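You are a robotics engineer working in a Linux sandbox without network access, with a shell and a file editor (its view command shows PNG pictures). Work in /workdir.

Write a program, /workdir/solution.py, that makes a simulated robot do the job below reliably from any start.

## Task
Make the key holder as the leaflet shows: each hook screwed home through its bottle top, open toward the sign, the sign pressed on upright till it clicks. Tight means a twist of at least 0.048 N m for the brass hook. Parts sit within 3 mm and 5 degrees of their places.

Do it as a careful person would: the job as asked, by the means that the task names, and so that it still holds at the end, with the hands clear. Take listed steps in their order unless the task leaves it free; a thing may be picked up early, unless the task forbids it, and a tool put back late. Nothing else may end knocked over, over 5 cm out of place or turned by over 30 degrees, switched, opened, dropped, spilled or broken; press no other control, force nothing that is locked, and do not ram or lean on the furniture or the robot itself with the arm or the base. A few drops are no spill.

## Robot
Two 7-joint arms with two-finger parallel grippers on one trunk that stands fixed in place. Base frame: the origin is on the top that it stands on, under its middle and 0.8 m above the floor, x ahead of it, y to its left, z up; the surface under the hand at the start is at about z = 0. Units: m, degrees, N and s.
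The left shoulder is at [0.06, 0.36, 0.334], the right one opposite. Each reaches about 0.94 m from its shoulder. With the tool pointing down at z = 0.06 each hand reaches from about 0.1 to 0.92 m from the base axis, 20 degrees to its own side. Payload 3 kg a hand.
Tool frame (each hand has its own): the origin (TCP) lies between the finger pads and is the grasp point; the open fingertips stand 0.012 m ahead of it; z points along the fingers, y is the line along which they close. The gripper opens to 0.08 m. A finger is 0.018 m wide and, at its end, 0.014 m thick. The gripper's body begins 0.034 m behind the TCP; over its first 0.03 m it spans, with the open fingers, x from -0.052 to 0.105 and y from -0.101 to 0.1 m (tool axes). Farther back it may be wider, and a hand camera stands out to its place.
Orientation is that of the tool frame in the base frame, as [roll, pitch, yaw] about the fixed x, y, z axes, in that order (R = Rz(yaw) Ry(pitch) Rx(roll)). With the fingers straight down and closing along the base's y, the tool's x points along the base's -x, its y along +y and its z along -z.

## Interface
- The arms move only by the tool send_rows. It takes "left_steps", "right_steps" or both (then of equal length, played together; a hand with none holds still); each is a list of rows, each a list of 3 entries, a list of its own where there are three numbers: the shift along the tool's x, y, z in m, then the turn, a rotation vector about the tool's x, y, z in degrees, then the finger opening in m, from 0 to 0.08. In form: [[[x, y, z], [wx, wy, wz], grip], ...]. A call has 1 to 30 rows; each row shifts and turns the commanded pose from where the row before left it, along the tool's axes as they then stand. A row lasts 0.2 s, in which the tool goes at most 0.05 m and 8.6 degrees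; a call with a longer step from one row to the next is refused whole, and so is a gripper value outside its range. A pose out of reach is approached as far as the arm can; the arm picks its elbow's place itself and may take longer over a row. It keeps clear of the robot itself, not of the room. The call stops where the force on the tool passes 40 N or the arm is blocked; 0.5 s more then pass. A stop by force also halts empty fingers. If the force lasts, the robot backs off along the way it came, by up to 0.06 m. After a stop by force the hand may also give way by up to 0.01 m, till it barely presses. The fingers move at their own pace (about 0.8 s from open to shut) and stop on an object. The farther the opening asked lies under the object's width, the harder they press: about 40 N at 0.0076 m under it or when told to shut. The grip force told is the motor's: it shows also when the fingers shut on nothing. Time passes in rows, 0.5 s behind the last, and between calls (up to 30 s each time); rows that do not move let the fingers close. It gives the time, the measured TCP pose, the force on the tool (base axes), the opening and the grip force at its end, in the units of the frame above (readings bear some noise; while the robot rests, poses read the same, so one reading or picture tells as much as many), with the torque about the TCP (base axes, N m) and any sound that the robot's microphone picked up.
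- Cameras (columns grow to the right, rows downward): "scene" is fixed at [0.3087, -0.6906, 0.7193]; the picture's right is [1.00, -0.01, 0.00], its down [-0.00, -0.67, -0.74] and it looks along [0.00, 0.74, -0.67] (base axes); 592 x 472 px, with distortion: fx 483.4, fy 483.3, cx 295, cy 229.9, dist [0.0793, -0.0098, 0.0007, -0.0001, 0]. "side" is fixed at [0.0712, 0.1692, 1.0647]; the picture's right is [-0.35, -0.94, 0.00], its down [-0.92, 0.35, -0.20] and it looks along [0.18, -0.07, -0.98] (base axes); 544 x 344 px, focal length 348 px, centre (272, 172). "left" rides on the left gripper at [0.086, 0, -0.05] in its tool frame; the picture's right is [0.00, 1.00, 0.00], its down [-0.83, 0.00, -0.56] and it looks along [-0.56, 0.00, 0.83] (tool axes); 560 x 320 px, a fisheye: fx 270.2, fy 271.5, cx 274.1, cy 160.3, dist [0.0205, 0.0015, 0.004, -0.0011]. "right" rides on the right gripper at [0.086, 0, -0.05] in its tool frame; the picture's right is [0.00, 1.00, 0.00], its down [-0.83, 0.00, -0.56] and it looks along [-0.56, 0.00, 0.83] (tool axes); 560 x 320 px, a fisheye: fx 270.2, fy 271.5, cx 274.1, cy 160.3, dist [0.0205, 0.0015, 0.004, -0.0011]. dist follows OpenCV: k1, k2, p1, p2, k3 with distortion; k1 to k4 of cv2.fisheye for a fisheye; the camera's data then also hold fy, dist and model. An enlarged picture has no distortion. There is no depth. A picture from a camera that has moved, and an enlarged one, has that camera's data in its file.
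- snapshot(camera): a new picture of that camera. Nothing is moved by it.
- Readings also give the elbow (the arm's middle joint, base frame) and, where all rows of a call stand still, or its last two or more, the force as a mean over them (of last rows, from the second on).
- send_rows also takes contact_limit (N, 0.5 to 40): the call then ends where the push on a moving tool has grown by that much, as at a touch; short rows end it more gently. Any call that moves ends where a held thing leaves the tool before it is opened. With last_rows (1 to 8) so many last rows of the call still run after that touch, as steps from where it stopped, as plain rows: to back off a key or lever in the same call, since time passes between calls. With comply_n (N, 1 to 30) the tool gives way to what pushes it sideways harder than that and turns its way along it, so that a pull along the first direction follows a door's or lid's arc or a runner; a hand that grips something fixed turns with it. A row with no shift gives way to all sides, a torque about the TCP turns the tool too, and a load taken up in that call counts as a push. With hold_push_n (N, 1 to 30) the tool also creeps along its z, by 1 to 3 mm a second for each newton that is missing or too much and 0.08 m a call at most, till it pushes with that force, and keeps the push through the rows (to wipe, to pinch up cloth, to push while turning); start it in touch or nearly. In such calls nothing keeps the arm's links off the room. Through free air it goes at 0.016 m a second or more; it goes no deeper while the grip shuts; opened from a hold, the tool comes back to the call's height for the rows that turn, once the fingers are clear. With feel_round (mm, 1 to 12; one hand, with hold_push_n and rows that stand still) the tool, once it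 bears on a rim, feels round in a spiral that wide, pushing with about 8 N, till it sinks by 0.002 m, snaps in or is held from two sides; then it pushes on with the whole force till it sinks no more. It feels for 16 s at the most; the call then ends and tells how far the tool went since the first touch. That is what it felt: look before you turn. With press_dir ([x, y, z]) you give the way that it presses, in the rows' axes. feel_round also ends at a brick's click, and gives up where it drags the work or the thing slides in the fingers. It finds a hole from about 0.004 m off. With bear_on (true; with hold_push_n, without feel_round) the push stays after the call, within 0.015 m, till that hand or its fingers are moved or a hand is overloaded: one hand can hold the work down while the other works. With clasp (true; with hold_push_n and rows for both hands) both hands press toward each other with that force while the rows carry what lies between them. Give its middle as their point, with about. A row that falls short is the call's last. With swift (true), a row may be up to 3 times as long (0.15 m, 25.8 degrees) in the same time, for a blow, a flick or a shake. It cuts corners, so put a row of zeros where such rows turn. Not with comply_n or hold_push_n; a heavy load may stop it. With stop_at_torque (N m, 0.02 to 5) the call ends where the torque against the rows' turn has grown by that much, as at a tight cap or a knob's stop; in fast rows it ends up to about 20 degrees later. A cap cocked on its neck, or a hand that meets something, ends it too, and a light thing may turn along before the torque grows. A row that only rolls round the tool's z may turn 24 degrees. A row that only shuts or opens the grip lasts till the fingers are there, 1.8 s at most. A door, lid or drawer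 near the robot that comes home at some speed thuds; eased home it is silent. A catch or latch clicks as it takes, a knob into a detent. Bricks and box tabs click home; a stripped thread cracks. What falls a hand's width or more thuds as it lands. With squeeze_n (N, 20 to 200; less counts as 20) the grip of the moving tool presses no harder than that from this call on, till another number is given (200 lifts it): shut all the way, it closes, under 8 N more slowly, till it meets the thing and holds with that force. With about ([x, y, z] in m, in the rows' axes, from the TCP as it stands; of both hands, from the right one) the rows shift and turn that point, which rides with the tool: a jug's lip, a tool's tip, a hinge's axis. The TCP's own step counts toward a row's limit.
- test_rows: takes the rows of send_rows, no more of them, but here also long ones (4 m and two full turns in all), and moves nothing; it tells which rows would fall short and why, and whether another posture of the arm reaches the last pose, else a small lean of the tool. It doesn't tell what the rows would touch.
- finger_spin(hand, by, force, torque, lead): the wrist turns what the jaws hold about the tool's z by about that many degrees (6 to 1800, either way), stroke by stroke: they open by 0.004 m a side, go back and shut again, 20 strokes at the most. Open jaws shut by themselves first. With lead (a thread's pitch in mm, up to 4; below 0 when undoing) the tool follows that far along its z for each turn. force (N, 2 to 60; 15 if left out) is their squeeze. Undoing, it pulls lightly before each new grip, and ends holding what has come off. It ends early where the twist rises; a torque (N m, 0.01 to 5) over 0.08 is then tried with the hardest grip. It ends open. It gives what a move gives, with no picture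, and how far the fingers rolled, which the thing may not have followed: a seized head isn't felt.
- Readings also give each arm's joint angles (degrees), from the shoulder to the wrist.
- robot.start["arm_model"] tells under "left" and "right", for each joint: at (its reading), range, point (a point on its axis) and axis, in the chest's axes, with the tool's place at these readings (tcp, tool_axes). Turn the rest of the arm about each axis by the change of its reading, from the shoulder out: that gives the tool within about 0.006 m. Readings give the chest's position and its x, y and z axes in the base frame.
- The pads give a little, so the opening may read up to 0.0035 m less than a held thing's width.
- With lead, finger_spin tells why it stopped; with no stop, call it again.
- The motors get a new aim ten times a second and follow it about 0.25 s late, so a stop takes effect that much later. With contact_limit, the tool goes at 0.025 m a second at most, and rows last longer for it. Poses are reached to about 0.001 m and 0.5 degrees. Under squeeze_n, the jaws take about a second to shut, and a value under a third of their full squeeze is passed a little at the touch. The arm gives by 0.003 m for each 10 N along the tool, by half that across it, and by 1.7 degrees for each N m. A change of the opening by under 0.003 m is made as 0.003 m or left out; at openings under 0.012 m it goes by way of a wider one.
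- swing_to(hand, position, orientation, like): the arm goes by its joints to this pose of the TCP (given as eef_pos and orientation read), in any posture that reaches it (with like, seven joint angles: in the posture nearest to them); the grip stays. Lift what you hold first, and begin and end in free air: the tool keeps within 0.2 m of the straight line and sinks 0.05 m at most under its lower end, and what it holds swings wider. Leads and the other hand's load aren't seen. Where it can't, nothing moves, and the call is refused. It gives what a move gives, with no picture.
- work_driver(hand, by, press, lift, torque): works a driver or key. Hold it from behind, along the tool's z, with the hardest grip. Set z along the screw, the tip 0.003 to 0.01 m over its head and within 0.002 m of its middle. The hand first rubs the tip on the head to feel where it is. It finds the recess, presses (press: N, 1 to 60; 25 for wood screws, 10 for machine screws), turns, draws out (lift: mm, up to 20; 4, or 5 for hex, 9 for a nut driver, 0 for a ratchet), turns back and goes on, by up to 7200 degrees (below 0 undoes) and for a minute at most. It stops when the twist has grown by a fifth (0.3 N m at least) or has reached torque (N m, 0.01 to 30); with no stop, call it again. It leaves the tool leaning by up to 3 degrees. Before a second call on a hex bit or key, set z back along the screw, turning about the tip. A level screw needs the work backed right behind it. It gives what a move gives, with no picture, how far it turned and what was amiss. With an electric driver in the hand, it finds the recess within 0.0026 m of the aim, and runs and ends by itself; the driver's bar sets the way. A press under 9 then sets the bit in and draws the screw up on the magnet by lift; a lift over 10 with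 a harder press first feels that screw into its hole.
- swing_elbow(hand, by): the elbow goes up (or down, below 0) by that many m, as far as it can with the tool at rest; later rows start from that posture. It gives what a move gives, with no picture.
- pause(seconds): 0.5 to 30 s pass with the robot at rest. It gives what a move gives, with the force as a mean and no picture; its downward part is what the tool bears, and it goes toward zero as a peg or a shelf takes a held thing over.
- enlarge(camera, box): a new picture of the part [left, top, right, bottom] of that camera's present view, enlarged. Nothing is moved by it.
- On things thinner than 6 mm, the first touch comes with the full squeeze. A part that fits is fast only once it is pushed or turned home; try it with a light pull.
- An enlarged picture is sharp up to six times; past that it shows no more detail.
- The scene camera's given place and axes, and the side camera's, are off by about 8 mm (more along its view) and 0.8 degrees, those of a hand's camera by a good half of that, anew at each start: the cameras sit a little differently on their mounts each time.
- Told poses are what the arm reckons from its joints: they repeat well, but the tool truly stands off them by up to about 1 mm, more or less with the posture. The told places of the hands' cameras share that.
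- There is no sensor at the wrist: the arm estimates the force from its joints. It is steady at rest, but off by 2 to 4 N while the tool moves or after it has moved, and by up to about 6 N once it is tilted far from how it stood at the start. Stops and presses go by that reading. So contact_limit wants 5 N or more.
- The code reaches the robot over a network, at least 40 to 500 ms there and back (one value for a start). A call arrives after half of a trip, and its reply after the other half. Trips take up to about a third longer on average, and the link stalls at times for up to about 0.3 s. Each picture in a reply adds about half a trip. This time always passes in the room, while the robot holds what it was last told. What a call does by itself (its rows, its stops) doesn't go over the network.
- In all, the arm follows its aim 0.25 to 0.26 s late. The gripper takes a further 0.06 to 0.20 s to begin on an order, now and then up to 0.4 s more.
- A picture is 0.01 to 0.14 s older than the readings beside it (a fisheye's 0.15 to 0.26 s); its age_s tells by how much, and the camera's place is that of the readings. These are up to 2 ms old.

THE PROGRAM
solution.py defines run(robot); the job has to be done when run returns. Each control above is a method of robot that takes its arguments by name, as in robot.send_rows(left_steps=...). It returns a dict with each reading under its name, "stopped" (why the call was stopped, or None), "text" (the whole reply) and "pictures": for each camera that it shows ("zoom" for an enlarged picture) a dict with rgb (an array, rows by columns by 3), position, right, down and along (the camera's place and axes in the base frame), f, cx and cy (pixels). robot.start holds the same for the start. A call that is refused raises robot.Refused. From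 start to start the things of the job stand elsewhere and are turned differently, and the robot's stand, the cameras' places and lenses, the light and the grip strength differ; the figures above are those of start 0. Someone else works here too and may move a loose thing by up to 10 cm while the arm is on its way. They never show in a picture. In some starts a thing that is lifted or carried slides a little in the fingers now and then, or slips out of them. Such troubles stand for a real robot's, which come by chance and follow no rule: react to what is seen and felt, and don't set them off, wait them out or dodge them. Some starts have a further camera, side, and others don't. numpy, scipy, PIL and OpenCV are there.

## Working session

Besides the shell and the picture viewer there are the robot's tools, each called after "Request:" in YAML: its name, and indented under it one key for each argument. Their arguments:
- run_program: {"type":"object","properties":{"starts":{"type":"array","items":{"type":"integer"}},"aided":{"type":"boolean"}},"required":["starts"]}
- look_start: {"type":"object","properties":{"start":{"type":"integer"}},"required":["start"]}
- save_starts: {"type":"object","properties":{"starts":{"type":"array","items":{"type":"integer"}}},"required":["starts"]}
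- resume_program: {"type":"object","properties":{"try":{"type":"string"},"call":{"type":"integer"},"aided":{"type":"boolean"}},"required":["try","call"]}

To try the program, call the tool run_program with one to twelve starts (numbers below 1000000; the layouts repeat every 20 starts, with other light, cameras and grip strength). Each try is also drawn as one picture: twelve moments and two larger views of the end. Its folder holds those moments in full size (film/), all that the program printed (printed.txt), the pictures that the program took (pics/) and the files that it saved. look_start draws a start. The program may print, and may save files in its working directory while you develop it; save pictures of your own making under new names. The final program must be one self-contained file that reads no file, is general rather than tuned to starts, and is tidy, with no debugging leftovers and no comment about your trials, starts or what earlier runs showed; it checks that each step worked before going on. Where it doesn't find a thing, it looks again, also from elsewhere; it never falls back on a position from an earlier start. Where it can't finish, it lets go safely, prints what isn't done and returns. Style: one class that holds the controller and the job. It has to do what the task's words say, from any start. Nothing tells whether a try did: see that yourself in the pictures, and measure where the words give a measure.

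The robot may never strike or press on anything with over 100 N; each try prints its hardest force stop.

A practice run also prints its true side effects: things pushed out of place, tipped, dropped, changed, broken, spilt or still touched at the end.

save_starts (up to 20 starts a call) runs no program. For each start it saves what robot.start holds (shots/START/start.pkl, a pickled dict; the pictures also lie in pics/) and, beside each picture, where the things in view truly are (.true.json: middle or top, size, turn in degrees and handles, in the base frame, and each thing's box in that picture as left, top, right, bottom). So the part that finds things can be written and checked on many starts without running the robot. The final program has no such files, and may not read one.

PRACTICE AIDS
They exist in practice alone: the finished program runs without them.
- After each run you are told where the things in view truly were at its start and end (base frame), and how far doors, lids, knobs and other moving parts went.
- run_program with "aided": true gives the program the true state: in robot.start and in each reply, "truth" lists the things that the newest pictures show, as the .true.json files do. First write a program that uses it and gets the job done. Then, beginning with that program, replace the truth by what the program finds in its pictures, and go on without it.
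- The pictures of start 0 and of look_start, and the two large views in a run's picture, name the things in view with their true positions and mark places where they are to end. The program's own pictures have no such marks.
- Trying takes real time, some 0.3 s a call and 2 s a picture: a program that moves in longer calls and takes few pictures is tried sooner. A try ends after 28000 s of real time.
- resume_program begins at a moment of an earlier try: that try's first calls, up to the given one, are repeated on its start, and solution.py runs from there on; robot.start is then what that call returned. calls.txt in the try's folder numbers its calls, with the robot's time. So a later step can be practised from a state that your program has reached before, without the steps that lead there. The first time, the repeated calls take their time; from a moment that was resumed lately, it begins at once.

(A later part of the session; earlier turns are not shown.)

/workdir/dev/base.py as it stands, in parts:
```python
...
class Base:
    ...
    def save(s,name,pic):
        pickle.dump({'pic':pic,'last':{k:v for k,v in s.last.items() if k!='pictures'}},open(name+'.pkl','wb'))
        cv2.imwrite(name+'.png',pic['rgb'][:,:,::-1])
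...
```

View /workdir/runs/079_start356/film.png

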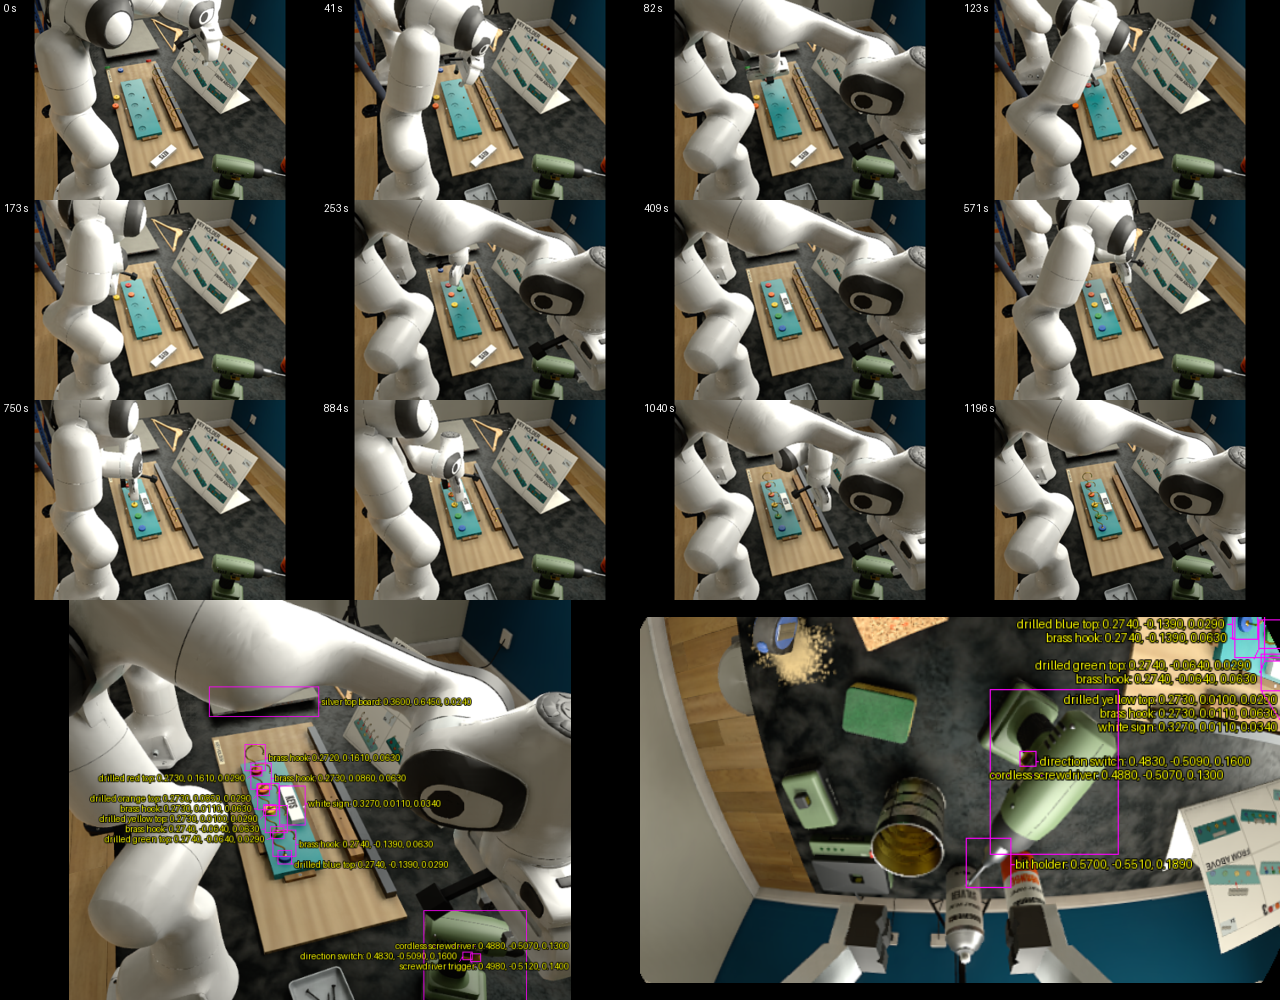

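```bash
cd /workdir && grep -n -i "click\|crack" solution.py; echo; sed -n 1875,1972p solution.py; ls runs/079_start356/film; python3 - <<'E'
from PIL import Image, ImageDraw
import glob
S=[341,344,348,349,350,351,352,354,356,357,358,359]
W,H=380,380
m=Image.new('RGB',(4*W,3*H))
for i,s in enumerate(S):
    im=Image.open(f'runs/079_start{s}/film.png').convert('RGB')
    fs=sorted(glob.glob(f'runs/079_start{s}/film/*'))
    im=Image.open(fs[-1]).convert('RGB')
    w,h=im.size
    c=im.crop((int(w*.2),int(h*.2),int(w*.75),int(h*.89))).resize((W,H),Image.LANCZOS)
    ImageDraw.Draw(c).text((4,4),f'{s} {fs[-1].split("/")[-1]}',fill=(255,255,0))
    m.paste(c,((i%4)*W,(i//4)*H))
m.save('tmp/ends_079.png')
E
```

```text
117:        self.clicked = self.cramped = self.face_down = False
275:        self.clicked |= any(sound in str(reply.get('heard')) for sound in ('snap', 'click'))
1422:        """One go at putting the sign on its pegs and pressing it home. Tells whether it clicked."""
1494:        place, self.clicked = self.sign_place(), False
1518:        """Presses on the sign's middle with the shut fingers. Tells whether it clicked or lay home under full force."""
1532:            if self.clicked or full_force:
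1537:        return self.clicked or home

        self.let_go(self.parts[name])

    # ---- The job ----

    @staticmethod
    def note(trouble):
        print(f'A step went wrong: {trouble}')

    def tried(self, step, *arguments):
        """Runs a step. Tells whether it worked."""
        try:
            return step(*arguments)
        except (RuntimeError, self.robot.Refused) as trouble:
            self.note(trouble)
            return False

    def go_on_with_holder(self):
        """Where the waiting hand holds a part, parks the empty one and makes the holder the working hand."""
        if self.held_aside:
            holder = OTHER[self.hand]
            self.park()
            self.switch_to(holder)

    def put_away(self):
        """Sets the held part where it can be taken anew: a hook in the rack, another part on a free place."""
        self.go_on_with_holder()
        name, in_hand, _ = self.held
        if not name.endswith('hook'):
            self.put_down()
        elif self.tilt_of(in_hand) < 20:
            self.rack_hook()
        elif self.loop_stands_out(in_hand):
            self.hand_over()
            self.go_on_with_holder()
            self.rack_hook()
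        else:
            self.let_down()

    def let_down(self):
        """Lowers the held part onto an end of the board, as flat as the hand can, and lets go."""
        self.go_on_with_holder()
        name, in_hand, _ = self.held
        obstacles, points, ways = self.obstacles(), self.body(GAP, self.held), []
        middle = self.carry(in_hand, HOOK_TIP / 2 * name.endswith('hook'))
        for y, heading, lean in self.combinations((-0.275, 0.275), range(0, 360, 30), LEANS):
            tool = self.downward((0, 0, 0), heading, lean)
            turned, lowest = self.carry(tool, middle), self.carry(tool, points)[:, 2].min()
            tool[:3, 3] = self.carry(self.plaque, (0.03, y, BOARD[5] + 0.004)) - (*turned[:2], lowest)
            ways += [(cost + 100 * (turned[2] - lowest), hand, poses)
                     for cost, hand, poses in self.approaches(tool, points, obstacles, True) if hand == self.hand]
        way = self.first_in_reach(ways)
        if way is None:
            raise RuntimeError(f'there is no room to let go of the {self.title(name)}')
        self.travel(way[2][1])
        self.feel_to(way[2][2], 0.002, enough=0.004)
        self.let_go(self.aim[self.hand] @ in_hand)

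    def attempt(self, step, *arguments):
        """One go at a step, once the arms are free to move and the hands empty and open. Tells whether it worked."""
        if self.cramped:
            self.tried(self.ease_out)
        for way in (self.put_away, self.put_away, self.let_down):
            if self.held or self.held_aside:
                self.tried(way)
        if self.held or self.held_aside:
            return False
        if self.hand and self.opening[self.hand] == 0:
            self.tried(self.set_opening, GAP)
        if self.hand and self.upper_arm_roll() > 35:
            self.tried(self.park)
        return self.tried(step, *arguments)

    def run(self):
        """Does the leaflet's steps in their order, going back to one that has come undone.

        A part that has had several goes in vain waits till the others of its step have had theirs.
        """
        steps = [(self.seat_top, list(TOPS)), (self.mount_sign, ['sign']),
                 (self.fix_hook, [colour + ' hook' for colour in TOPS])]
        goes = {name: 0 for _, names in steps for name in names}
        if any(self.attempt(self.survey) for _ in range(3)):
            while len(self.done) < len(goes):
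                step, names = next((step, names) for step, names in steps if not self.done.issuperset(names))
                name = min((name for name in names if name not in self.done), key=lambda name: goes[name] // IN_A_ROW)
                if goes[name] == GOES:
                    break
                goes[name] += 1
                if self.attempt(step, name):
                    self.done.add(name)
                    self.refusals = []
        clear = any(self.attempt(self.park) for _ in range(3))
        undone = [f'the {self.title(name)} is not in place' for name in goes if name not in self.done]
        undone += [] if clear else ['the hands are not clear']
        print('Not done: ' + '; '.join(undone) + '.' if undone else 'The key holder is made.')


def run(robot):
    KeyHolder(robot).run()
00_0s.png
01_41s.png
02_82s.png
03_123s.png
04_173s.png
05_253s.png
06_409s.png
07_571s.png
08_750s.png
09_884s.png
10_1040s.png
11_1196s.png
```

View /workdir/tmp/ends_079.png

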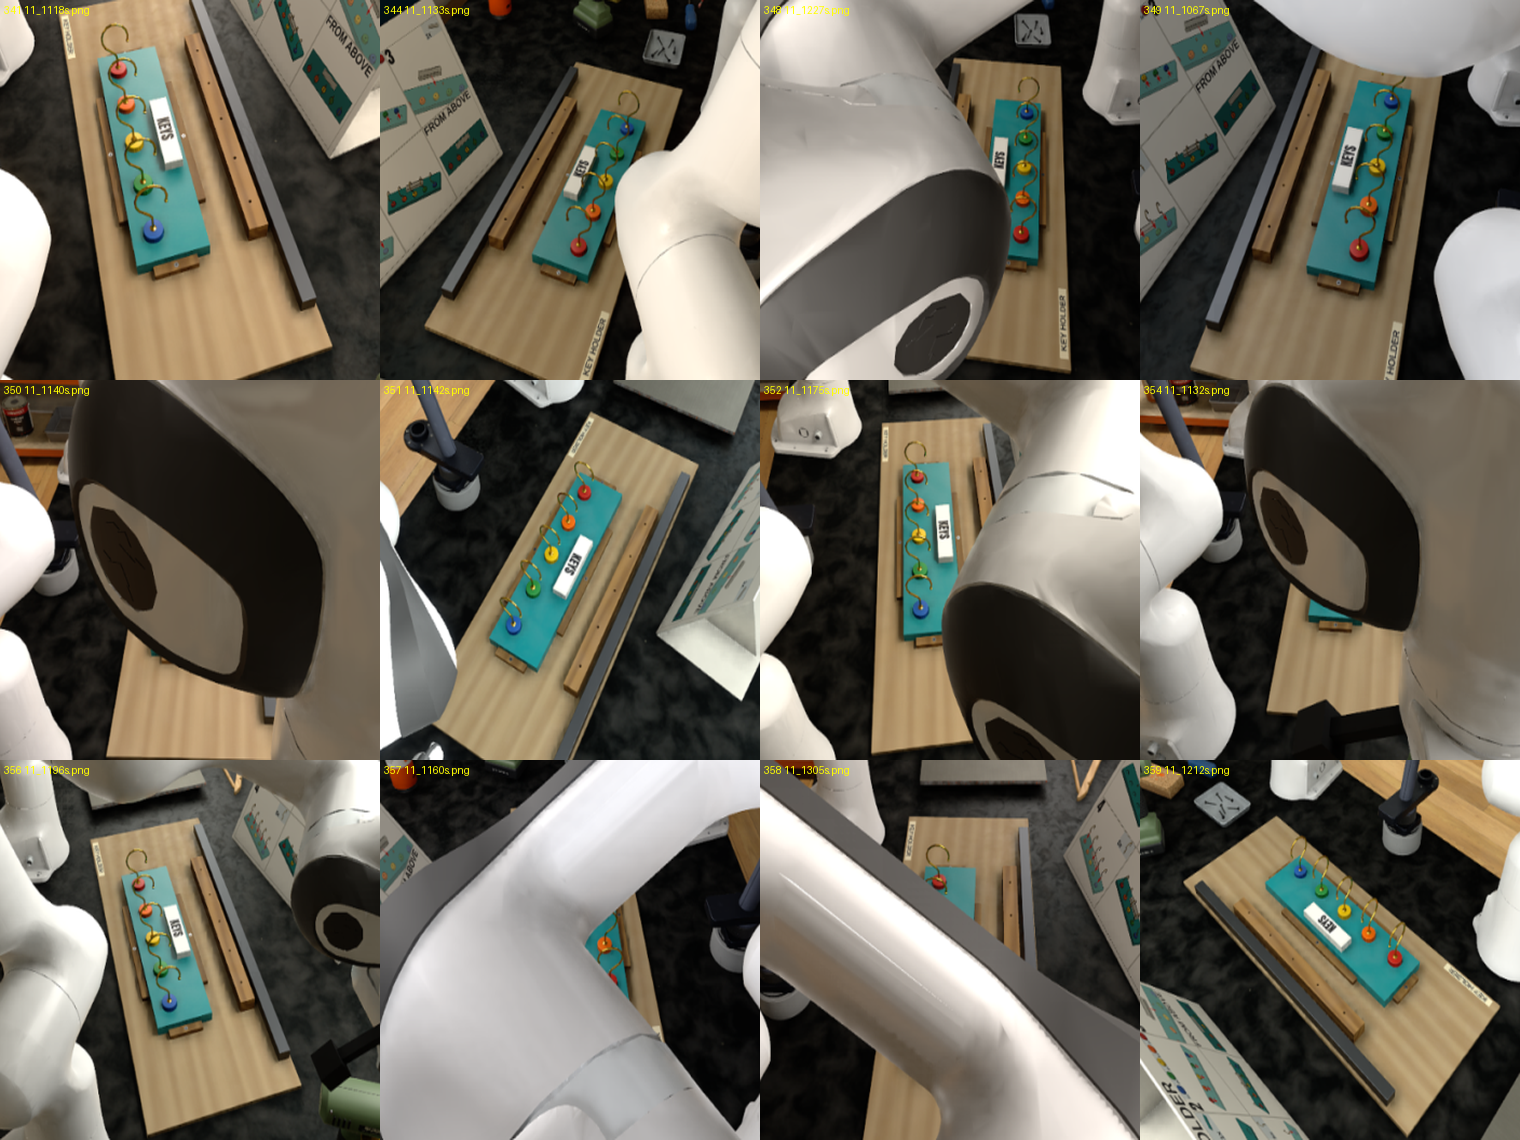

